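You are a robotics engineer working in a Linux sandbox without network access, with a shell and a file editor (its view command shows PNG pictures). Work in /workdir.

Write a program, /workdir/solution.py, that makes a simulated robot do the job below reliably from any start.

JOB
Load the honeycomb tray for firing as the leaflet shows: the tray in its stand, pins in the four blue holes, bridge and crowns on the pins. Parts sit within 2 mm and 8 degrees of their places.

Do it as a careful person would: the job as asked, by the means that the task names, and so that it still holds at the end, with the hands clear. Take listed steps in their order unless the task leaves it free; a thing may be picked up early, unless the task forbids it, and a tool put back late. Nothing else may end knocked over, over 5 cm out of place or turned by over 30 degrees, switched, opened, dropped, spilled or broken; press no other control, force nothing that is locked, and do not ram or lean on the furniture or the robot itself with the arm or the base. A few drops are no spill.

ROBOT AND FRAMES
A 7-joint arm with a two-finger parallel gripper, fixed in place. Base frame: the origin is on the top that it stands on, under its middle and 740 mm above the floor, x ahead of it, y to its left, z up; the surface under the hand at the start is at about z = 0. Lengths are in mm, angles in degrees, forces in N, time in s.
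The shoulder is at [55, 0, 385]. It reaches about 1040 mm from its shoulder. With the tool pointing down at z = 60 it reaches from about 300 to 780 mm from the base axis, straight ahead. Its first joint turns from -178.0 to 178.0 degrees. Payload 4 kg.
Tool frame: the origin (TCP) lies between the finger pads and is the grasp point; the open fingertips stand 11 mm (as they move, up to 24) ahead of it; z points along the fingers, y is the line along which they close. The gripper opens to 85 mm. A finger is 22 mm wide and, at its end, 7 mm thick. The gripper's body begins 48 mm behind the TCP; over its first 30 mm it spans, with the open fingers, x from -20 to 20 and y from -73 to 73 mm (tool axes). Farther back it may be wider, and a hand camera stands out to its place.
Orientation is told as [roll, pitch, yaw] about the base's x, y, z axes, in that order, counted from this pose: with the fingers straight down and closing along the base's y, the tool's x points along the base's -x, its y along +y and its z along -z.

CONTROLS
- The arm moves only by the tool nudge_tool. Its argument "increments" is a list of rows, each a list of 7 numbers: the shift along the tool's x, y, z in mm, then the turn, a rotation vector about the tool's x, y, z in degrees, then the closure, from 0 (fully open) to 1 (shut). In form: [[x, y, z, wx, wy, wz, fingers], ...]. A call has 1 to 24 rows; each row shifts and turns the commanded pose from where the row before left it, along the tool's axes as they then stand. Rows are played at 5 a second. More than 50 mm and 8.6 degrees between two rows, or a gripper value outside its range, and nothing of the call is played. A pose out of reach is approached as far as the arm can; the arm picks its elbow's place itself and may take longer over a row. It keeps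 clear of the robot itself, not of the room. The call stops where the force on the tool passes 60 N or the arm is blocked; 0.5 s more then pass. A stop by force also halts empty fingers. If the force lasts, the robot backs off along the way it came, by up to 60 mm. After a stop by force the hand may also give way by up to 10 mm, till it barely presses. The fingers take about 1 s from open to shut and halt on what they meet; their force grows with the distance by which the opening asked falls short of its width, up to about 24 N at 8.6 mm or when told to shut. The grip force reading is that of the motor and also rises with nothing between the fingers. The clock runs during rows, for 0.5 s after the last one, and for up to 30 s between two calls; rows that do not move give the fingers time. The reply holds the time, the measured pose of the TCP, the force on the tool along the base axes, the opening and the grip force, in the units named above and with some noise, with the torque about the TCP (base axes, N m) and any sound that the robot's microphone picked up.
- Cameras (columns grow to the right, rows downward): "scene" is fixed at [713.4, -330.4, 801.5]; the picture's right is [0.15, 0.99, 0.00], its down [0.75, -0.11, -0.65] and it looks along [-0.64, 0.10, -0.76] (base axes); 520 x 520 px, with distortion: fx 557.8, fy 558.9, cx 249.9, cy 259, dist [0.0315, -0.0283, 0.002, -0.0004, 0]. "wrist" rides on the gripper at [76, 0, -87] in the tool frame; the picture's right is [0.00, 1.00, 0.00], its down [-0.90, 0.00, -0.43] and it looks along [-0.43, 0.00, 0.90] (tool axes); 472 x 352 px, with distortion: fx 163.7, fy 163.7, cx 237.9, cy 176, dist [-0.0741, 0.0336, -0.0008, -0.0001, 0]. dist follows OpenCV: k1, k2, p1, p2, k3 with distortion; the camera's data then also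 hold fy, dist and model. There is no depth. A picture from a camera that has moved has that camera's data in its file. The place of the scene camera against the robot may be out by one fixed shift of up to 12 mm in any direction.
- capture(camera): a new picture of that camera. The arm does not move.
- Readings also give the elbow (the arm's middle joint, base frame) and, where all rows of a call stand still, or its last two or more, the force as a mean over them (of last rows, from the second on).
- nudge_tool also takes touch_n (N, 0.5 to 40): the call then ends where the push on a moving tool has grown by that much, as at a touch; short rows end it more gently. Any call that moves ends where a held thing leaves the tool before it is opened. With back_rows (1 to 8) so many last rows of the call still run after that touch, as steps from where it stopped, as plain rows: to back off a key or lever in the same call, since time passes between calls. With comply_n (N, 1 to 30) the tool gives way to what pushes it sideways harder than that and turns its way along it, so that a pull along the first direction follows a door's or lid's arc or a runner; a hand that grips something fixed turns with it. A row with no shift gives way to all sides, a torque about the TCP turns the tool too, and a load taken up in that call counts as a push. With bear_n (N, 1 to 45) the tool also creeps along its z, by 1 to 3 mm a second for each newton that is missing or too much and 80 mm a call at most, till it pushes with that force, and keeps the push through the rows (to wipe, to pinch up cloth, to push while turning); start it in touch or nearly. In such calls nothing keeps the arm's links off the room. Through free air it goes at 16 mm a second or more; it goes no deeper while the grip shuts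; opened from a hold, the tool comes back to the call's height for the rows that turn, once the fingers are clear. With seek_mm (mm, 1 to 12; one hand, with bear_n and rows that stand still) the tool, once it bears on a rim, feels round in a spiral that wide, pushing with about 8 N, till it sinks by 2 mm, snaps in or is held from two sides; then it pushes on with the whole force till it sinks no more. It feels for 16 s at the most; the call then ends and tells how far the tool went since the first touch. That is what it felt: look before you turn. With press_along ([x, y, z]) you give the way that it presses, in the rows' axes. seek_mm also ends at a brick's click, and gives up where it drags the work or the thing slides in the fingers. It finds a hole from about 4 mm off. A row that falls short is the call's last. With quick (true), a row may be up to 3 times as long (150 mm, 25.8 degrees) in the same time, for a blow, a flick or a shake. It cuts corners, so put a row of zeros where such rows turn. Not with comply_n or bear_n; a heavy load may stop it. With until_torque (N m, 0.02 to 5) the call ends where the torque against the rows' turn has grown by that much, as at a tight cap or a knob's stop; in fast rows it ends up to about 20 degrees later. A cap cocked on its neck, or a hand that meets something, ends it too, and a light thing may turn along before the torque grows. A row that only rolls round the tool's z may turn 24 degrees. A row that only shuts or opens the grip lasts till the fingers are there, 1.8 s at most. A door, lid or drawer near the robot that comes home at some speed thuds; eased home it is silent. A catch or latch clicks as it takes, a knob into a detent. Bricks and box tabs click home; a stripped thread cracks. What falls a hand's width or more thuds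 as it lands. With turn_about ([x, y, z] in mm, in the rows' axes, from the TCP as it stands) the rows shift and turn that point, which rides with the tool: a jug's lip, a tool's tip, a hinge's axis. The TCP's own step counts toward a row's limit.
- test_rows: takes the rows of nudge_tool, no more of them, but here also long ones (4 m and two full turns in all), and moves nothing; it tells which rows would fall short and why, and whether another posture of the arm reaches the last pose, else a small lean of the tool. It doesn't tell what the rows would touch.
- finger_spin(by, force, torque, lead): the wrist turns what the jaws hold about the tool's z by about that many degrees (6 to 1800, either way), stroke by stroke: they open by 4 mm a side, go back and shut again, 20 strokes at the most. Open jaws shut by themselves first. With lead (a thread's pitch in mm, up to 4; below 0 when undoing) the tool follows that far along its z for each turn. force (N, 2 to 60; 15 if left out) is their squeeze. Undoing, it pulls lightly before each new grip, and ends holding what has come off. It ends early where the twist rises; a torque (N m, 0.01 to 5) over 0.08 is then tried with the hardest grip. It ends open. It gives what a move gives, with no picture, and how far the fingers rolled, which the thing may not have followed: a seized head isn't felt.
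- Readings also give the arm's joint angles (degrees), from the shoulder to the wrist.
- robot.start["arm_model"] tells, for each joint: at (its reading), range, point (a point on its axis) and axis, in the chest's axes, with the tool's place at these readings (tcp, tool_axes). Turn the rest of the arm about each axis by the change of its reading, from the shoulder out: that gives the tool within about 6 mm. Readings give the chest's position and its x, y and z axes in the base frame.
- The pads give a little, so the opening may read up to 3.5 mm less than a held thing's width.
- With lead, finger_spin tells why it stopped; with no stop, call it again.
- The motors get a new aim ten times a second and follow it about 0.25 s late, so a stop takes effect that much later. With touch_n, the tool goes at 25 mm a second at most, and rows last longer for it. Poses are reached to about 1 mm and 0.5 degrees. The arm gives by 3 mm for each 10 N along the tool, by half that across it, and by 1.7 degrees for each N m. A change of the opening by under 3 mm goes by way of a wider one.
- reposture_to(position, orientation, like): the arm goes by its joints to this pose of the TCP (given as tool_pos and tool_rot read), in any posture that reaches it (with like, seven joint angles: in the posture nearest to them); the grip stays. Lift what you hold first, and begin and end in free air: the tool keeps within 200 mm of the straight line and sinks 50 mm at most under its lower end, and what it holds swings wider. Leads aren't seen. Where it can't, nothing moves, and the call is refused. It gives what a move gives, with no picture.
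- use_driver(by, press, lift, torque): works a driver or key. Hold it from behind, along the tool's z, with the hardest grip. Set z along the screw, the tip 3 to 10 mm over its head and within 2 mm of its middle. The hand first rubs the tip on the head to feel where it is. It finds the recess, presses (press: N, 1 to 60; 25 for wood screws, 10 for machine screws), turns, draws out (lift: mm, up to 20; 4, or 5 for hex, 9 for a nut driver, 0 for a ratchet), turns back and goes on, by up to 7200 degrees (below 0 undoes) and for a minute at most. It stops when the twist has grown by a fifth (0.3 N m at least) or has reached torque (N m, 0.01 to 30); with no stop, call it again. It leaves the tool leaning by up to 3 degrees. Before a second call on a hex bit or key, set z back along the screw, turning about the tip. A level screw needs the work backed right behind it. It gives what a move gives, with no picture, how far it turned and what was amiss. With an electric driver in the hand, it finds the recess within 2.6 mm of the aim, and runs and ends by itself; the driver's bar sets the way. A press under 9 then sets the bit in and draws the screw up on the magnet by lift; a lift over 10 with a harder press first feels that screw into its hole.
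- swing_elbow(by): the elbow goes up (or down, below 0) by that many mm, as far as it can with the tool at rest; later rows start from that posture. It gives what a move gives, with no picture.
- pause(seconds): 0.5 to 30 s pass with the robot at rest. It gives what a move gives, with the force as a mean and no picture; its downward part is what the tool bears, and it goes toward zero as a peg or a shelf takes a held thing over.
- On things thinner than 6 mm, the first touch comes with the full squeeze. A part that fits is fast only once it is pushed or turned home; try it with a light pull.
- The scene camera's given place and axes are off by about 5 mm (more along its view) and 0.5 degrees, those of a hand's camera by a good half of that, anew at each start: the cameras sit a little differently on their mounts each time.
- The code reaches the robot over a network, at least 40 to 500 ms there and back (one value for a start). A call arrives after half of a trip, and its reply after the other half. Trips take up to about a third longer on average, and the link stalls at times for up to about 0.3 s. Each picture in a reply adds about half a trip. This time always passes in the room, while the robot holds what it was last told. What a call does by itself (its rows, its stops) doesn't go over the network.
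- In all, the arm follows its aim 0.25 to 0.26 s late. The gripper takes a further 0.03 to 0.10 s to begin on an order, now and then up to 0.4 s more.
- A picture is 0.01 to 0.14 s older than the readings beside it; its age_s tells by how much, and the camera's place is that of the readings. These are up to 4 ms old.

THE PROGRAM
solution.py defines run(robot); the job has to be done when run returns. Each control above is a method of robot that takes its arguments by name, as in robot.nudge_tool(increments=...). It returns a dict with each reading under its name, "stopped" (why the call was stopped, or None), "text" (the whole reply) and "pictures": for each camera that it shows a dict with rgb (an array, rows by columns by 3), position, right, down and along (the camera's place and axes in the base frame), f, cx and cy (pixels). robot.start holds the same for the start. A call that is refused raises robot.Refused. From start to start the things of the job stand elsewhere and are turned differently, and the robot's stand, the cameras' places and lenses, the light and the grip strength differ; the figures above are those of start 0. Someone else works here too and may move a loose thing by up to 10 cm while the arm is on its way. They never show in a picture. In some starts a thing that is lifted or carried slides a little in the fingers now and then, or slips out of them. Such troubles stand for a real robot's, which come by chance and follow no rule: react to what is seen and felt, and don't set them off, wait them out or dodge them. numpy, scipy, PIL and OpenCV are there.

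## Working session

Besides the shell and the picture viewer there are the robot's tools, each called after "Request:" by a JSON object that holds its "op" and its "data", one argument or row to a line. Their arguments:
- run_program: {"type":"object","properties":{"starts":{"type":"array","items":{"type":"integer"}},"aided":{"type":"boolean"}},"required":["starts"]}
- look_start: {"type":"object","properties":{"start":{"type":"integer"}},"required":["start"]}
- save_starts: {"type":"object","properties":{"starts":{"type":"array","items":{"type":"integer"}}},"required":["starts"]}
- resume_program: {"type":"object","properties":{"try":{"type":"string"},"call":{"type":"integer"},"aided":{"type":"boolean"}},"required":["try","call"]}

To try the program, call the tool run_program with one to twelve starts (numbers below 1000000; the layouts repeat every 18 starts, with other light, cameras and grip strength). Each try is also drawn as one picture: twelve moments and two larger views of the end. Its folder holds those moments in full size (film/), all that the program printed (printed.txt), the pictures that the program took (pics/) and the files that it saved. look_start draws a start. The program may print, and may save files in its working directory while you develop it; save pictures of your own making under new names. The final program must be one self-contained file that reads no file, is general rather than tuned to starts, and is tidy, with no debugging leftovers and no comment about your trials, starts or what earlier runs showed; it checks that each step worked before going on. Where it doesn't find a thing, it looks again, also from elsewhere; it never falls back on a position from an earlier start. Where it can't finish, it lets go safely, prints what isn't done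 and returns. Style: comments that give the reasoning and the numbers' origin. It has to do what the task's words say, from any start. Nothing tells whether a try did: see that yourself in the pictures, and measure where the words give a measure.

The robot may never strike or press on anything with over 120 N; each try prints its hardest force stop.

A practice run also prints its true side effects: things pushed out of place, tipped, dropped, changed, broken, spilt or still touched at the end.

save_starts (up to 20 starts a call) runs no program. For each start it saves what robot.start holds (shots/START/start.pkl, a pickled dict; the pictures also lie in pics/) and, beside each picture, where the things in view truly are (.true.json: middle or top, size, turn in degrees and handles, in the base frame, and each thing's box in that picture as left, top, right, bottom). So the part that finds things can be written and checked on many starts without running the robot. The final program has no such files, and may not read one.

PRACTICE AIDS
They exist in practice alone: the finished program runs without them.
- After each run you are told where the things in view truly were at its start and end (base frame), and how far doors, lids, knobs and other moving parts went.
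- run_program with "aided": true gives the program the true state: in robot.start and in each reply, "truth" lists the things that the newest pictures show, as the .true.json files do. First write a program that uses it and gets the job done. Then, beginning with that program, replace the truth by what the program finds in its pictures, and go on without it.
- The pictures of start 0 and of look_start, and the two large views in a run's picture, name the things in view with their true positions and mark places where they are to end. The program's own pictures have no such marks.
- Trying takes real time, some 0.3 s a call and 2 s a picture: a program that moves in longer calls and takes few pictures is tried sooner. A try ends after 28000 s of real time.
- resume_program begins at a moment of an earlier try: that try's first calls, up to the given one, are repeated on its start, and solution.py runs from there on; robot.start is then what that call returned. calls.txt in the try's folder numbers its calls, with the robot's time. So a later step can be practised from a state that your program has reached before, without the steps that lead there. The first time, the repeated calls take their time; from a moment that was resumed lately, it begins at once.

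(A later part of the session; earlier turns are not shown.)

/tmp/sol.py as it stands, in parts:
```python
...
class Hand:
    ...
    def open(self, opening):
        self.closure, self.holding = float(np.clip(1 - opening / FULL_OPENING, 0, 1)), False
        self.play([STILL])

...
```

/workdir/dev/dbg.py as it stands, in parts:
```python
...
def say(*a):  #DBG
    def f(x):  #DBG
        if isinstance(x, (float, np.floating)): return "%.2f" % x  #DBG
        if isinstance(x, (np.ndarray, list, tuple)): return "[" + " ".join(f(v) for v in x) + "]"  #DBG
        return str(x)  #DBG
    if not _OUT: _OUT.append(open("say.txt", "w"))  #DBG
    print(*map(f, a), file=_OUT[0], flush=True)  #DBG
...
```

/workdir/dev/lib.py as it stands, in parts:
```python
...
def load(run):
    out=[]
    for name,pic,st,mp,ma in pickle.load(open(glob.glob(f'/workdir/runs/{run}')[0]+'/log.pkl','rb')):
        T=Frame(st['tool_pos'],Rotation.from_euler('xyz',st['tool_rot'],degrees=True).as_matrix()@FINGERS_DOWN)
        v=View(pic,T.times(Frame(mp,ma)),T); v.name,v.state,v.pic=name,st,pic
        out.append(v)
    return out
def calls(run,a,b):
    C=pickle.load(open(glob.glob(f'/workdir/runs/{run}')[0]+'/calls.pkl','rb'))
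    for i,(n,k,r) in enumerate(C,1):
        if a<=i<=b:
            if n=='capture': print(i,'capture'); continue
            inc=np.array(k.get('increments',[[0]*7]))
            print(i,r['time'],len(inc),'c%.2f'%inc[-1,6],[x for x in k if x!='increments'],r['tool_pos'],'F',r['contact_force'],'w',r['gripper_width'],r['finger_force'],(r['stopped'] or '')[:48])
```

Request:
{"op": "run_program", "data": {
  "starts": [50,41,42,43,46,47],
  "aided": true
}}

```text
start 50: the program ran to its end; ended at 704 s after 368 calls; force stops 0; side effects: none; picture: runs/067_start50/film.png
truly, at the start (base frame, mm): honeycomb tray middle [322.0, -314.0, 7.0], turned 106.0 degrees; firing pin middle [226.0, -452.0, 20.0], turned -45.0 degrees; firing pin middle [204.0, -430.0, 20.0], turned -45.0 degrees; firing pin middle [181.0, -407.0, 20.0], turned -45.0 degrees; firing pin middle [249.0, -475.0, 20.0], turned -45.0 degrees; unglazed crown middle [57.0, -283.0, 19.0], turned 135.0 degrees; unglazed crown middle [29.0, -254.0, 19.0], turned 135.0 degrees; porcelain bridge middle [85.0, -226.0, 19.0], turned 135.0 degrees; steel tray stand middle [145.0, -322.0, 16.0], turned 135.0 degrees; folded teal shirt middle [470.0, -652.0, 29.0], turned 136.0 degrees; firing board middle [145.0, -322.0, 10.0], turned 135.0 degrees; folded teal shirt middle [467.0, -659.0, 9.0], turned 134.0 degrees
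truly, at the end (base frame, mm): honeycomb tray middle [145.0, -322.0, 29.0], turned 136.0 degrees; unglazed crown middle [145.0, -300.0, 51.0], turned 135.0 degrees; unglazed crown middle [166.0, -321.0, 51.0], turned 135.0 degrees; porcelain bridge middle [135.0, -333.0, 51.0], turned 135.0 degrees; steel tray stand middle [145.0, -322.0, 16.0], turned 135.0 degrees; firing board middle [145.0, -322.0, 10.0], turned 135.0 degrees; leaflet middle [-20.0, -547.0, 133.0], turned 135.0 degrees
A step failed: it slipped out of the fingers.
Fetching a fallen pin.
A step failed: the tray is no longer where it was.

start 41: the program ran to its end; ended at 639 s after 401 calls; force stops 0; side effects: none; picture: runs/067_start41/film.png
truly, at the start (base frame, mm): honeycomb tray middle [26.0, -378.0, 7.0], turned 66.0 degrees; firing pin middle [226.0, -452.0, 20.0], turned -45.0 degrees; firing pin middle [204.0, -430.0, 20.0], turned -45.0 degrees; firing pin middle [181.0, -407.0, 20.0], turned -45.0 degrees; firing pin middle [249.0, -475.0, 20.0], turned -45.0 degrees; unglazed crown middle [57.0, -283.0, 19.0], turned 135.0 degrees; unglazed crown middle [29.0, -254.0, 19.0], turned 135.0 degrees; porcelain bridge middle [85.0, -226.0, 19.0], turned 135.0 degrees; steel tray stand middle [145.0, -322.0, 16.0], turned 135.0 degrees; firing board middle [145.0, -322.0, 10.0], turned 135.0 degrees; folded teal shirt middle [470.0, -652.0, 29.0], turned 136.0 degrees; folded teal shirt middle [467.0, -659.0, 9.0], turned 134.0 degrees
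truly, at the end (base frame, mm): honeycomb tray middle [145.0, -322.0, 29.0], turned 135.0 degrees; unglazed crown middle [145.0, -301.0, 51.0], turned 135.0 degrees; unglazed crown middle [167.0, -322.0, 51.0], turned 135.0 degrees; porcelain bridge middle [135.0, -332.0, 51.0], turned 135.0 degrees; steel tray stand middle [145.0, -322.0, 16.0], turned 135.0 degrees; firing board middle [145.0, -322.0, 10.0], turned 135.0 degrees; leaflet middle [-63.0, -513.0, 133.0], turned 138.0 degrees
A step failed: the tray is no longer where it was.
A step failed: a bridge did not go onto its pin.
Fetching a fallen bridge.

start 42: the program ran to its end; ended at 531 s after 303 calls; force stops 0; side effects: none; picture: runs/067_start42/film.png
truly, at the start (base frame, mm): honeycomb tray middle [120.0, -442.0, 10.0], turned -143.0 degrees; firing pin middle [226.0, -453.0, 20.0], turned -45.0 degrees; firing pin middle [204.0, -430.0, 20.0], turned -45.0 degrees; firing pin middle [181.0, -407.0, 20.0], turned -45.0 degrees; firing pin middle [249.0, -475.0, 20.0], turned -45.0 degrees; unglazed crown middle [57.0, -283.0, 19.0], turned 135.0 degrees; unglazed crown middle [28.0, -254.0, 19.0], turned 135.0 degrees; porcelain bridge middle [85.0, -226.0, 19.0], turned 135.0 degrees; steel tray stand middle [145.0, -322.0, 16.0], turned 135.0 degrees; firing board middle [145.0, -322.0, 10.0], turned 135.0 degrees; folded teal shirt middle [470.0, -652.0, 29.0], turned 136.0 degrees; folded teal shirt middle [467.0, -659.0, 9.0], turned 134.0 degrees
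truly, at the end (base frame, mm): honeycomb tray middle [145.0, -322.0, 29.0], turned 135.0 degrees; unglazed crown middle [146.0, -301.0, 51.0], turned 134.0 degrees; unglazed crown middle [167.0, -322.0, 51.0], turned 135.0 degrees; porcelain bridge middle [135.0, -332.0, 51.0], turned 135.0 degrees; steel tray stand middle [145.0, -322.0, 16.0], turned 135.0 degrees; firing board middle [145.0, -322.0, 10.0], turned 135.0 degrees; leaflet middle [-65.0, -493.0, 133.0], turned 130.0 degrees
A step failed: the tray is no longer where it was.

start 43: the program ran to its end; ended at 494 s after 297 calls; force stops 0; side effects: none; picture: runs/067_start43/film.png
truly, at the start (base frame, mm): honeycomb tray middle [243.0, -238.0, 7.0], turned -140.0 degrees; firing pin middle [226.0, -452.0, 20.0], turned -45.0 degrees; firing pin middle [204.0, -430.0, 20.0], turned -45.0 degrees; firing pin middle [249.0, -475.0, 20.0], turned -45.0 degrees; unglazed crown middle [57.0, -283.0, 19.0], turned 135.0 degrees; unglazed crown middle [29.0, -254.0, 19.0], turned 135.0 degrees; porcelain bridge middle [85.0, -226.0, 19.0], turned 135.0 degrees; leaflet middle [-47.0, -490.0, 133.0], turned 125.0 degrees; steel tray stand middle [145.0, -322.0, 16.0], turned 135.0 degrees; firing board middle [145.0, -322.0, 10.0], turned 135.0 degrees
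truly, at the end (base frame, mm): honeycomb tray middle [145.0, -322.0, 29.0], turned 135.0 degrees; unglazed crown middle [145.0, -300.0, 51.0], turned 134.0 degrees; unglazed crown middle [166.0, -321.0, 51.0], turned 134.0 degrees; porcelain bridge middle [134.0, -332.0, 51.0], turned 135.0 degrees; steel tray stand middle [145.0, -322.0, 16.0], turned 135.0 degrees; firing board middle [145.0, -322.0, 10.0], turned 135.0 degrees; leaflet middle [-47.0, -490.0, 133.0], turned 125.0 degrees
A step failed: the tray is no longer where it was.

start 46: the program ran to its end; ended at 784 s after 452 calls; force stops 0; side effects: none; picture: runs/067_start46/film.png
truly, at the start (base frame, mm): honeycomb tray middle [325.0, -257.0, 7.0], turned -12.0 degrees; firing pin middle [226.0, -452.0, 20.0], turned -45.0 degrees; firing pin middle [204.0, -430.0, 20.0], turned -45.0 degrees; firing pin middle [249.0, -475.0, 20.0], turned -45.0 degrees; unglazed crown middle [57.0, -283.0, 19.0], turned 135.0 degrees; porcelain bridge middle [85.0, -226.0, 19.0], turned 135.0 degrees
truly, at the end (base frame, mm): honeycomb tray middle [145.0, -322.0, 29.0], turned 135.0 degrees; unglazed crown middle [146.0, -301.0, 51.0], turned 135.0 degrees; unglazed crown middle [167.0, -322.0, 51.0], turned 134.0 degrees; porcelain bridge middle [135.0, -333.0, 51.0], turned 135.0 degrees; steel tray stand middle [145.0, -322.0, 16.0], turned 135.0 degrees; firing board middle [145.0, -322.0, 10.0], turned 135.0 degrees; leaflet middle [-58.0, -527.0, 133.0], turned 134.0 degrees
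A step failed: the tray is no longer where it was.
A step failed: it slipped out of the fingers.
A step failed: a bridge did not go onto its pin.
Fetching a fallen bridge.

start 47: the program ran to its end; ended at 712 s after 452 calls; force stops 0; side effects: none; picture: runs/067_start47/film.png
truly, at the start (base frame, mm): honeycomb tray middle [182.0, -480.0, 11.0], turned 63.0 degrees; firing pin middle [226.0, -453.0, 20.0], turned -45.0 degrees; firing pin middle [204.0, -430.0, 20.0], turned -45.0 degrees; firing pin middle [181.0, -407.0, 20.0], turned -45.0 degrees; firing pin middle [249.0, -475.0, 20.0], turned -45.0 degrees; unglazed crown middle [57.0, -283.0, 19.0], turned 135.0 degrees; unglazed crown middle [28.0, -254.0, 19.0], turned 135.0 degrees; porcelain bridge middle [85.0, -226.0, 19.0], turned 135.0 degrees; folded teal shirt middle [470.0, -652.0, 29.0], turned 136.0 degrees; folded teal shirt middle [467.0, -659.0, 9.0], turned 134.0 degrees; steel tray stand middle [145.0, -322.0, 16.0], turned 135.0 degrees; firing board middle [145.0, -322.0, 10.0], turned 135.0 degrees
truly, at the end (base frame, mm): honeycomb tray middle [145.0, -321.0, 29.0], turned 135.0 degrees; firing pin middle [141.0, -339.0, 40.0], turned -45.0 degrees; firing pin middle [166.0, -321.0, 40.0], turned -45.0 degrees; unglazed crown middle [146.0, -300.0, 51.0], turned 135.0 degrees; unglazed crown middle [167.0, -321.0, 51.0], turned 135.0 degrees; porcelain bridge middle [135.0, -332.0, 51.0], turned 135.0 degrees; steel tray stand middle [145.0, -322.0, 16.0], turned 135.0 degrees; firing board middle [145.0, -322.0, 10.0], turned 135.0 degrees; leaflet middle [-90.0, -453.0, 133.0], turned 128.0 degrees
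A step failed: the tray is no longer where it was.
A step failed: a bridge did not go onto its pin.
Fetching a fallen bridge.
A step failed: the fingers closed to 4.3 mm instead of 9.6 mm.
Fetching a fallen bridge.
```

```bash
cd /workdir && for s in 41 46 47; do echo "== $s"; awk '/UNSEAT/{f=1} f' runs/067_start$s/say.txt | grep -v "mount\|pocket" | cut -c1-170 | awk '/^bridge/{g=1} g||/UNSEAT|inspect|seated|tray down/' | head -60; done
```

```text
== 41
UNSEAT at 3
seated? [-136.62 -38.27 -16.09] 0.38
tray down [-0.79 0.24 2.35] [-0.30 0.00 1.00]
seated? [0.07 0.22 -0.19] 0.24
inspect [1.00 1.00 1.00 0.00] [0.16 0.05 0.00] -0.15 0.13
inspect [1.00 1.00 1.00 1.00] [-0.44 0.12 0.00] -0.38 0.14
bridge [110.62 -25.19 18.50] [-0.02 -0.05 0.00] -0.26
gripped 10.10 26.40 [-0.04 0.09 22.53] [-0.90 -0.80 1.40] [[135.00 0]]
over [-0.20 0.78 3.66]
down [-0.40 0.48 -0.74] [0.40 0.00 -1.20] 10.10
over [0.12 -0.29 3.52]
down [0.12 -0.59 -0.58] [0.50 -0.50 2.20] 10.10
over [0.03 0.29 3.57]
down [0.01 0.62 -0.42] [-0.10 0.10 -0.40] 10.10
over [0.16 0.21 2.68]
down [0.36 -0.09 -0.22] [0.30 -0.30 0.70] 10.10
over [0.45 0.32 2.36]
down [0.35 0.22 -0.44] [-1.10 -0.70 0.90] 10.10
over [0.04 0.09 1.94]
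down [0.24 -0.31 -0.36] [-0.10 0.60 1.30] 10.10
over [0.15 0.07 2.36]
down [-0.05 0.27 -0.24] [0.60 -0.10 0.80] 10.10
over [0.13 -0.34 2.51]
down [0.23 -0.04 -0.49] [0.10 0.40 1.30] 10.10
over [0.24 -0.08 3.88]
down [0.11 -0.25 -0.42] [-0.70 -0.20 0.50] 10.10
over [0.17 -0.03 2.61]
down [-0.03 -0.23 -0.49] [0.00 -1.70 1.00] 10.10
over [-0.16 -0.05 3.27]
down [-0.09 -0.23 -0.52] [1.30 0.40 1.10] 10.10
over [-0.05 0.39 3.75]
down [0.25 -0.11 -0.35] [-0.10 0.70 0.90] 10.10
over [0.04 -0.17 2.49]
down [0.27 -0.54 -0.61] [0.10 -0.30 0.60] 10.10
over [0.22 -0.01 3.49]
down [0.42 -0.51 -0.41] [0.50 0.10 0.70] 10.10
over [0.13 0.28 2.68]
down [0.06 0.30 -0.52] [-0.20 0.40 0.70] 10.10
   laid [1.25 -0.87 3.30] [-0.70 1.10 0.30]
RETRY a bridge did not go onto its pin [272.70 -395.20 32.70] [-142.06 -38.54 32.70]
inspect [1.00 1.00 1.00 1.00] [-0.24 -0.22 0.00] -0.33 0.15
   new -105 False 416.88 [-139.25 -39.52 10.00] -44.32
   new 105 False 7.67 [109.04 -19.72 10.00] 138.13
spot [-137.13 -38.33 6.00] -104.82 -42.89
   stance hollow -0.03 grooves 4.18
on spot [0.02 1.39 4.50] -43.95 None [[135.00 0]]
   floor at [-138.82 -38.47 6.16] [-0.40 0.40 0.70]
gripped 9.80 29.40 [-0.32 -0.73 25.21] [-0.10 -1.20 -0.40] [[136.00 1]]
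over [0.05 0.08 2.88]
down [0.05 0.02 -6.52] [-0.40 0.10 1.10] 9.80
inspect [2.00 2.00 1.00 1.00] [-0.39 -0.29 0.00] -0.37 0.21
crown [90.40 34.71 18.50] [-0.15 0.62 0.00] -9.68
gripped 9.10 24.00 [-0.28 -0.39 20.90] [1.30 1.20 0.00] [[135.00 0]]
over [-0.10 -0.07 2.39]
down [-0.50 -0.37 -6.31] [0.10 0.40 0.80] 9.10
inspect [2.00 2.00 2.00 1.00] [-0.29 -0.15 0.00] -0.41 0.18
crown [130.05 34.61 18.50] [0.55 0.20 0.00] 0.10
gripped 9.10 30.50 [-0.66 0.16 20.54] [0.40 0.30 0.10] [[135.00 0]]
over [-0.12 0.06 2.39]
down [0.47 0.21 -5.91] [0.20 -0.20 0.90] 9.10
== 46
UNSEAT at 2
seated? [-136.94 -35.44 -16.47] 0.34
seated? [-136.63 -37.11 -16.47] 0.16
tray down [-0.16 0.01 1.67] [-0.60 -0.20 1.10]
seated? [0.09 0.08 -0.76] 0.39
inspect [1.00 1.00 0.00 0.00] [-0.22 -0.01 0.00] -0.07 0.13
inspect [1.00 1.00 1.00 0.00] [-0.62 0.28 0.00] -0.31 0.13
inspect [1.00 1.00 1.00 1.00] [-0.43 -0.19 0.00] -0.37 0.15
bridge [110.49 -25.08 18.50] [-0.20 -0.20 0.00] -0.07
gripped 10.10 21.00 [-0.48 0.30 21.69] [-0.20 0.30 0.50] [[135.00 0]]
over [-0.61 0.71 3.02]
down [-0.51 0.41 0.22] [-0.10 0.30 1.40] 10.10
over [-0.36 -0.37 2.97]
down [-0.56 -0.77 0.17] [-0.20 0.20 1.90] 10.10
over [-0.41 0.01 3.02]
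down [-0.11 -0.09 0.42] [0.60 -0.30 2.10] 10.10
over [-0.54 -0.03 3.55]
down [-0.44 -0.23 0.15] [0.10 0.20 1.00] 10.10
over [0.11 -0.25 3.07]
down [0.22 -0.05 0.17] [-0.20 0.20 0.80] 10.10
over [0.12 -0.14 2.81]
down [0.32 0.16 0.21] [-0.40 -0.50 0.70] 10.10
over [-0.33 0.21 2.80]
down [-0.22 -0.59 -0.10] [0.80 -0.10 1.30] 10.10
over [0.06 -0.17 2.55]
down [-0.04 0.13 0.15] [-0.20 -0.30 0.50] 10.10
over [-0.01 0.23 3.23]
down [-0.14 -0.14 0.23] [-0.30 -0.10 0.60] 10.10
over [-0.44 -0.04 2.86]
down [-0.66 -0.11 0.37] [0.30 0.20 -0.40] 10.10
over [0.28 -0.23 3.03]
down [0.35 -0.20 0.34] [0.00 -0.50 0.90] 10.10
over [-0.30 -0.27 2.93]
down [-0.80 0.23 0.13] [-0.20 -0.10 0.30] 10.10
over [0.14 0.17 3.20]
down [0.24 -0.03 0.20] [-0.20 -0.70 1.00] 10.10
over [-0.21 -0.13 3.35]
down [-0.21 -0.23 0.25] [-0.40 -0.80 -0.90] 10.10
over [-0.06 0.10 2.96]
down [0.12 -0.27 0.16] [-0.40 -0.50 0.50] 10.10
   laid [1.23 0.81 4.19] [-0.80 -0.10 0.60]
RETRY a bridge did not go onto its pin [273.00 -393.50 32.40] [-141.07 -39.95 32.40]
inspect [1.00 1.00 1.00 1.00] [-0.35 -0.33 0.00] -0.28 0.15
   new -105 False 410.14 [-137.59 -40.47 10.00] -44.87
   new 105 False 6.92 [109.64 -20.00 10.00] 131.99
spot [-137.20 -38.26 6.00] -104.76 -42.83
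   stance hollow -0.04 grooves 3.76
on spot [-1.34 0.51 4.50] -44.79 None [[135.00 0]]
   floor at [-137.34 -39.03 5.96] [0.50 0.90 0.10]
gripped 9.90 19.70 [-0.54 -0.78 25.20] [0.00 0.20 0.20] [[135.00 3]]
over [0.38 -0.04 2.67]
down [0.48 0.16 0.17] [-0.20 -0.70 -0.50] 9.90
over [-0.03 1.10 2.87]
down [0.07 -0.10 -0.23] [-0.20 -0.20 0.30] 9.90
over [0.24 0.12 2.67]
down [0.54 -0.38 -5.53] [0.40 0.30 -0.10] 9.90
inspect [2.00 2.00 1.00 1.00] [-0.44 -0.21 0.00] -0.26 0.16
crown [90.20 35.25 18.50] [-0.10 -0.00 0.00] -14.80
gripped 9.20 21.90 [-0.87 0.25 22.30] [-0.30 -0.60 0.50] [[135.00 0]]
over [0.16 0.23 3.36]
== 47
UNSEAT at 4
seated? [-138.55 -38.46 -16.32] 0.54
tray down [-0.35 0.19 2.00] [0.20 0.00 1.50]
seated? [0.27 -0.38 -0.56] 0.37
inspect [1.00 1.00 1.00 1.00] [-0.14 0.09 0.00] -0.15 0.18
bridge [110.59 -25.01 18.50] [0.21 -0.29 0.00] 0.61
gripped 10.00 28.40 [-0.77 -0.03 21.42] [0.60 -0.50 -0.70] [[135.00 1]]
over [-0.18 0.36 2.56]
down [0.02 0.06 -0.14] [0.50 -0.10 1.20] 10.00
over [0.18 0.15 2.63]
down [0.18 -0.15 0.13] [-0.50 -0.50 1.20] 10.00
over [-0.55 -0.06 3.18]
down [-0.35 -0.16 0.08] [0.10 0.10 0.50] 10.00
over [-0.38 0.78 2.96]
down [0.02 0.48 0.16] [-0.20 0.30 1.00] 10.00
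over [-0.47 -0.21 2.76]
down [-0.38 -0.42 -0.14] [0.60 -0.30 0.70] 10.00
over [0.18 -0.86 2.98]
down [0.17 -0.77 -0.12] [0.20 0.60 0.30] 10.00
over [-0.06 1.01 2.77]
down [-0.16 0.91 -0.13] [0.70 -0.90 2.00] 10.00
over [0.25 -0.30 2.73]
down [0.35 -0.90 0.03] [-0.20 0.40 0.90] 10.00
over [-0.51 0.14 2.53]
down [-0.91 -0.06 -0.07] [-0.20 0.50 2.00] 10.00
over [-0.40 -0.03 2.91]
down [-0.50 -0.23 0.01] [-0.70 0.60 -0.10] 10.00
over [-0.23 -0.13 2.84]
down [-0.50 -0.45 0.03] [0.50 -0.70 0.30] 10.00
over [0.16 -0.24 3.10]
down [0.06 -0.44 0.00] [0.50 0.20 1.30] 10.00
over [0.18 -0.17 2.75]
down [0.38 -0.07 -0.05] [0.10 -0.40 0.90] 10.00
over [-0.28 0.34 2.65]
down [-0.28 -0.15 0.05] [0.10 -0.50 0.50] 10.00
over [-0.32 -0.12 2.86]
down [-0.62 0.08 0.06] [-0.60 -0.10 0.40] 10.00
   laid [-0.20 0.95 4.20] [-0.70 0.30 0.60]
RETRY a bridge did not go onto its pin [271.00 -394.40 32.40] [-140.29 -37.90 32.40]
inspect [1.00 1.00 1.00 1.00] [-0.04 0.07 0.00] -0.15 0.18
   new -105 False 442.80 [-136.41 -38.87 10.00] -43.54
   new 105 False 13.83 [109.24 -19.44 10.00] 136.15
spot [-137.29 -37.35 6.00] -105.12 -43.08
   stance hollow -0.00 grooves 4.33
on spot [-1.77 -0.35 4.50] -43.64 None [[136.00 0]]
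   floor at [-136.25 -38.10 5.96] [-0.30 0.60 0.60]
RETRY the fingers closed to 4.3 mm instead of 9.6 mm [269.00 -391.20 31.20] [-136.61 -38.75 31.20]
inspect [1.00 1.00 1.00 1.00] [-0.18 -0.06 0.00] -0.05 0.18
   new 0 False 34.04 [-63.69 -24.43 10.00] 70.40
   new -105 False 398.32 [-71.58 -24.76 10.00] -48.08
   new 105 False 13.93 [109.09 -19.38 10.00] 136.87
spot [-137.29 -37.35 6.00] -105.12 -43.08
bring [-71.58 -24.76 6.00] 180 0 0 4 swing 0.00
   floor at [-71.68 -25.18 6.15] [0.90 0.10 0.80]
gripped 10.20 32.60 [0.02 0.41 25.20] [0.40 -0.50 -1.00] [[134.00 2]]
   laid [-0.37 -0.62 -0.20] [-0.40 0.40 1.60]
   stance hollow -0.03 grooves 5.59
on spot [0.25 -0.53 4.50] -46.68 None [[133.00 0]]
   floor at [-137.06 -36.33 5.96] [-0.40 0.30 0.40]
gripped 9.90 16.80 [-0.21 -0.45 25.40] [1.10 0.00 0.20] [[133.00 1]]
```

```bash
cd /workdir && grep UNSEAT runs/067_*/say.txt; cat > dev/t_bm.py <<'P'
import glob,re,pickle,sys,numpy as np
for d in sorted(glob.glob('/workdir/runs/0[3-6]*')):
    try: L=open(d+'/say.txt').read().split('\n')
    except: continue
    if any(l.startswith('MISS') for l in L): continue
    i=[k for k,l in enumerate(L) if l.startswith('bridge [')]
    if not i: continue
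    n=0
    for l in L[i[0]+1:]:
        if l.startswith(('inspect','RETRY')): break
        n+=l.startswith('down')
    print(d.split('/')[-1][:3], d.split('start')[-1], n)
P
python3 dev/t_bm.py | awk '{a[$1]=a[$1]" "$3} END{for(k in a) print k, a[k]}' | sort
```

```text
runs/067_start41/say.txt:UNSEAT at 3
runs/067_start42/say.txt:UNSEAT at 4
runs/067_start43/say.txt:UNSEAT at 4
runs/067_start46/say.txt:UNSEAT at 2
runs/067_start47/say.txt:UNSEAT at 4
runs/067_start50/say.txt:UNSEAT at 3
036  1
043  2 1 1 1
044  0 0 0 1
050  1
051  1 0 1 0 1 1 1 1
057  1
064  1 15 1 1 1 1 1 1 1 1 1 1
066  1 1 1 1 2 1 1
067  15 1 1 15 15 1
```

```bash
cd /workdir && cat > dev/t_bm2.py <<'P'
import glob,pickle,sys,numpy as np
for d in sys.argv[1:]:
    C=pickle.load(open(d+'/calls.pkl','rb'))
    print('==',d); last=None
    for i,(n,k,r) in enumerate(C):
        T=r.get('truth') or []
        row=[(t['name'][-6:],list(t['centre']),t['yaw'],t['tilt']) for t in T if (('pin' in t['name'] and t['centre'][2]>36 and t['centre'][1]<-320 and t['centre'][0]<150) or 'bridge' in t['name'] and t['centre'][2]>36)]
        if n=='capture' and row and row!=last: print(i,round(r['time']),row); last=row
P
python3 dev/t_bm2.py runs/067_start41 runs/067_start46 runs/067_start47 runs/067_start42 | cut -c1-220; python3 -c "
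import pickle
C=pickle.load(open('runs/067_start41/calls.pkl','rb'))
print([c[2].get('truth') for c in C if c[0]=='capture'][-1][:2])"
```

```text
== runs/067_start41
[{'name': 'honeycomb tray', 'centre': [145.0, -322.0, 29.0], 'size': [56.0, 56.0, 13.0], 'yaw': 135.0, 'tilt': 0, 'foot_top_z': [22.0, 35.0]}, {'name': 'firing pin', 'centre': [128.0, -326.0, 40.0], 'size': [5.0, 5.0, 25.0], 'yaw': -46.0, 'tilt': 0, 'foot_top_z': [27.0, 52.0]}]Traceback (most recent call last):
  File "/workdir/dev/t_bm2.py", line 8, in <module>
    if n=='capture' and row and row!=last: print(i,round(r['time']),row); last=row
                                                         ~^^^^^^^^
KeyError: 'time'
```

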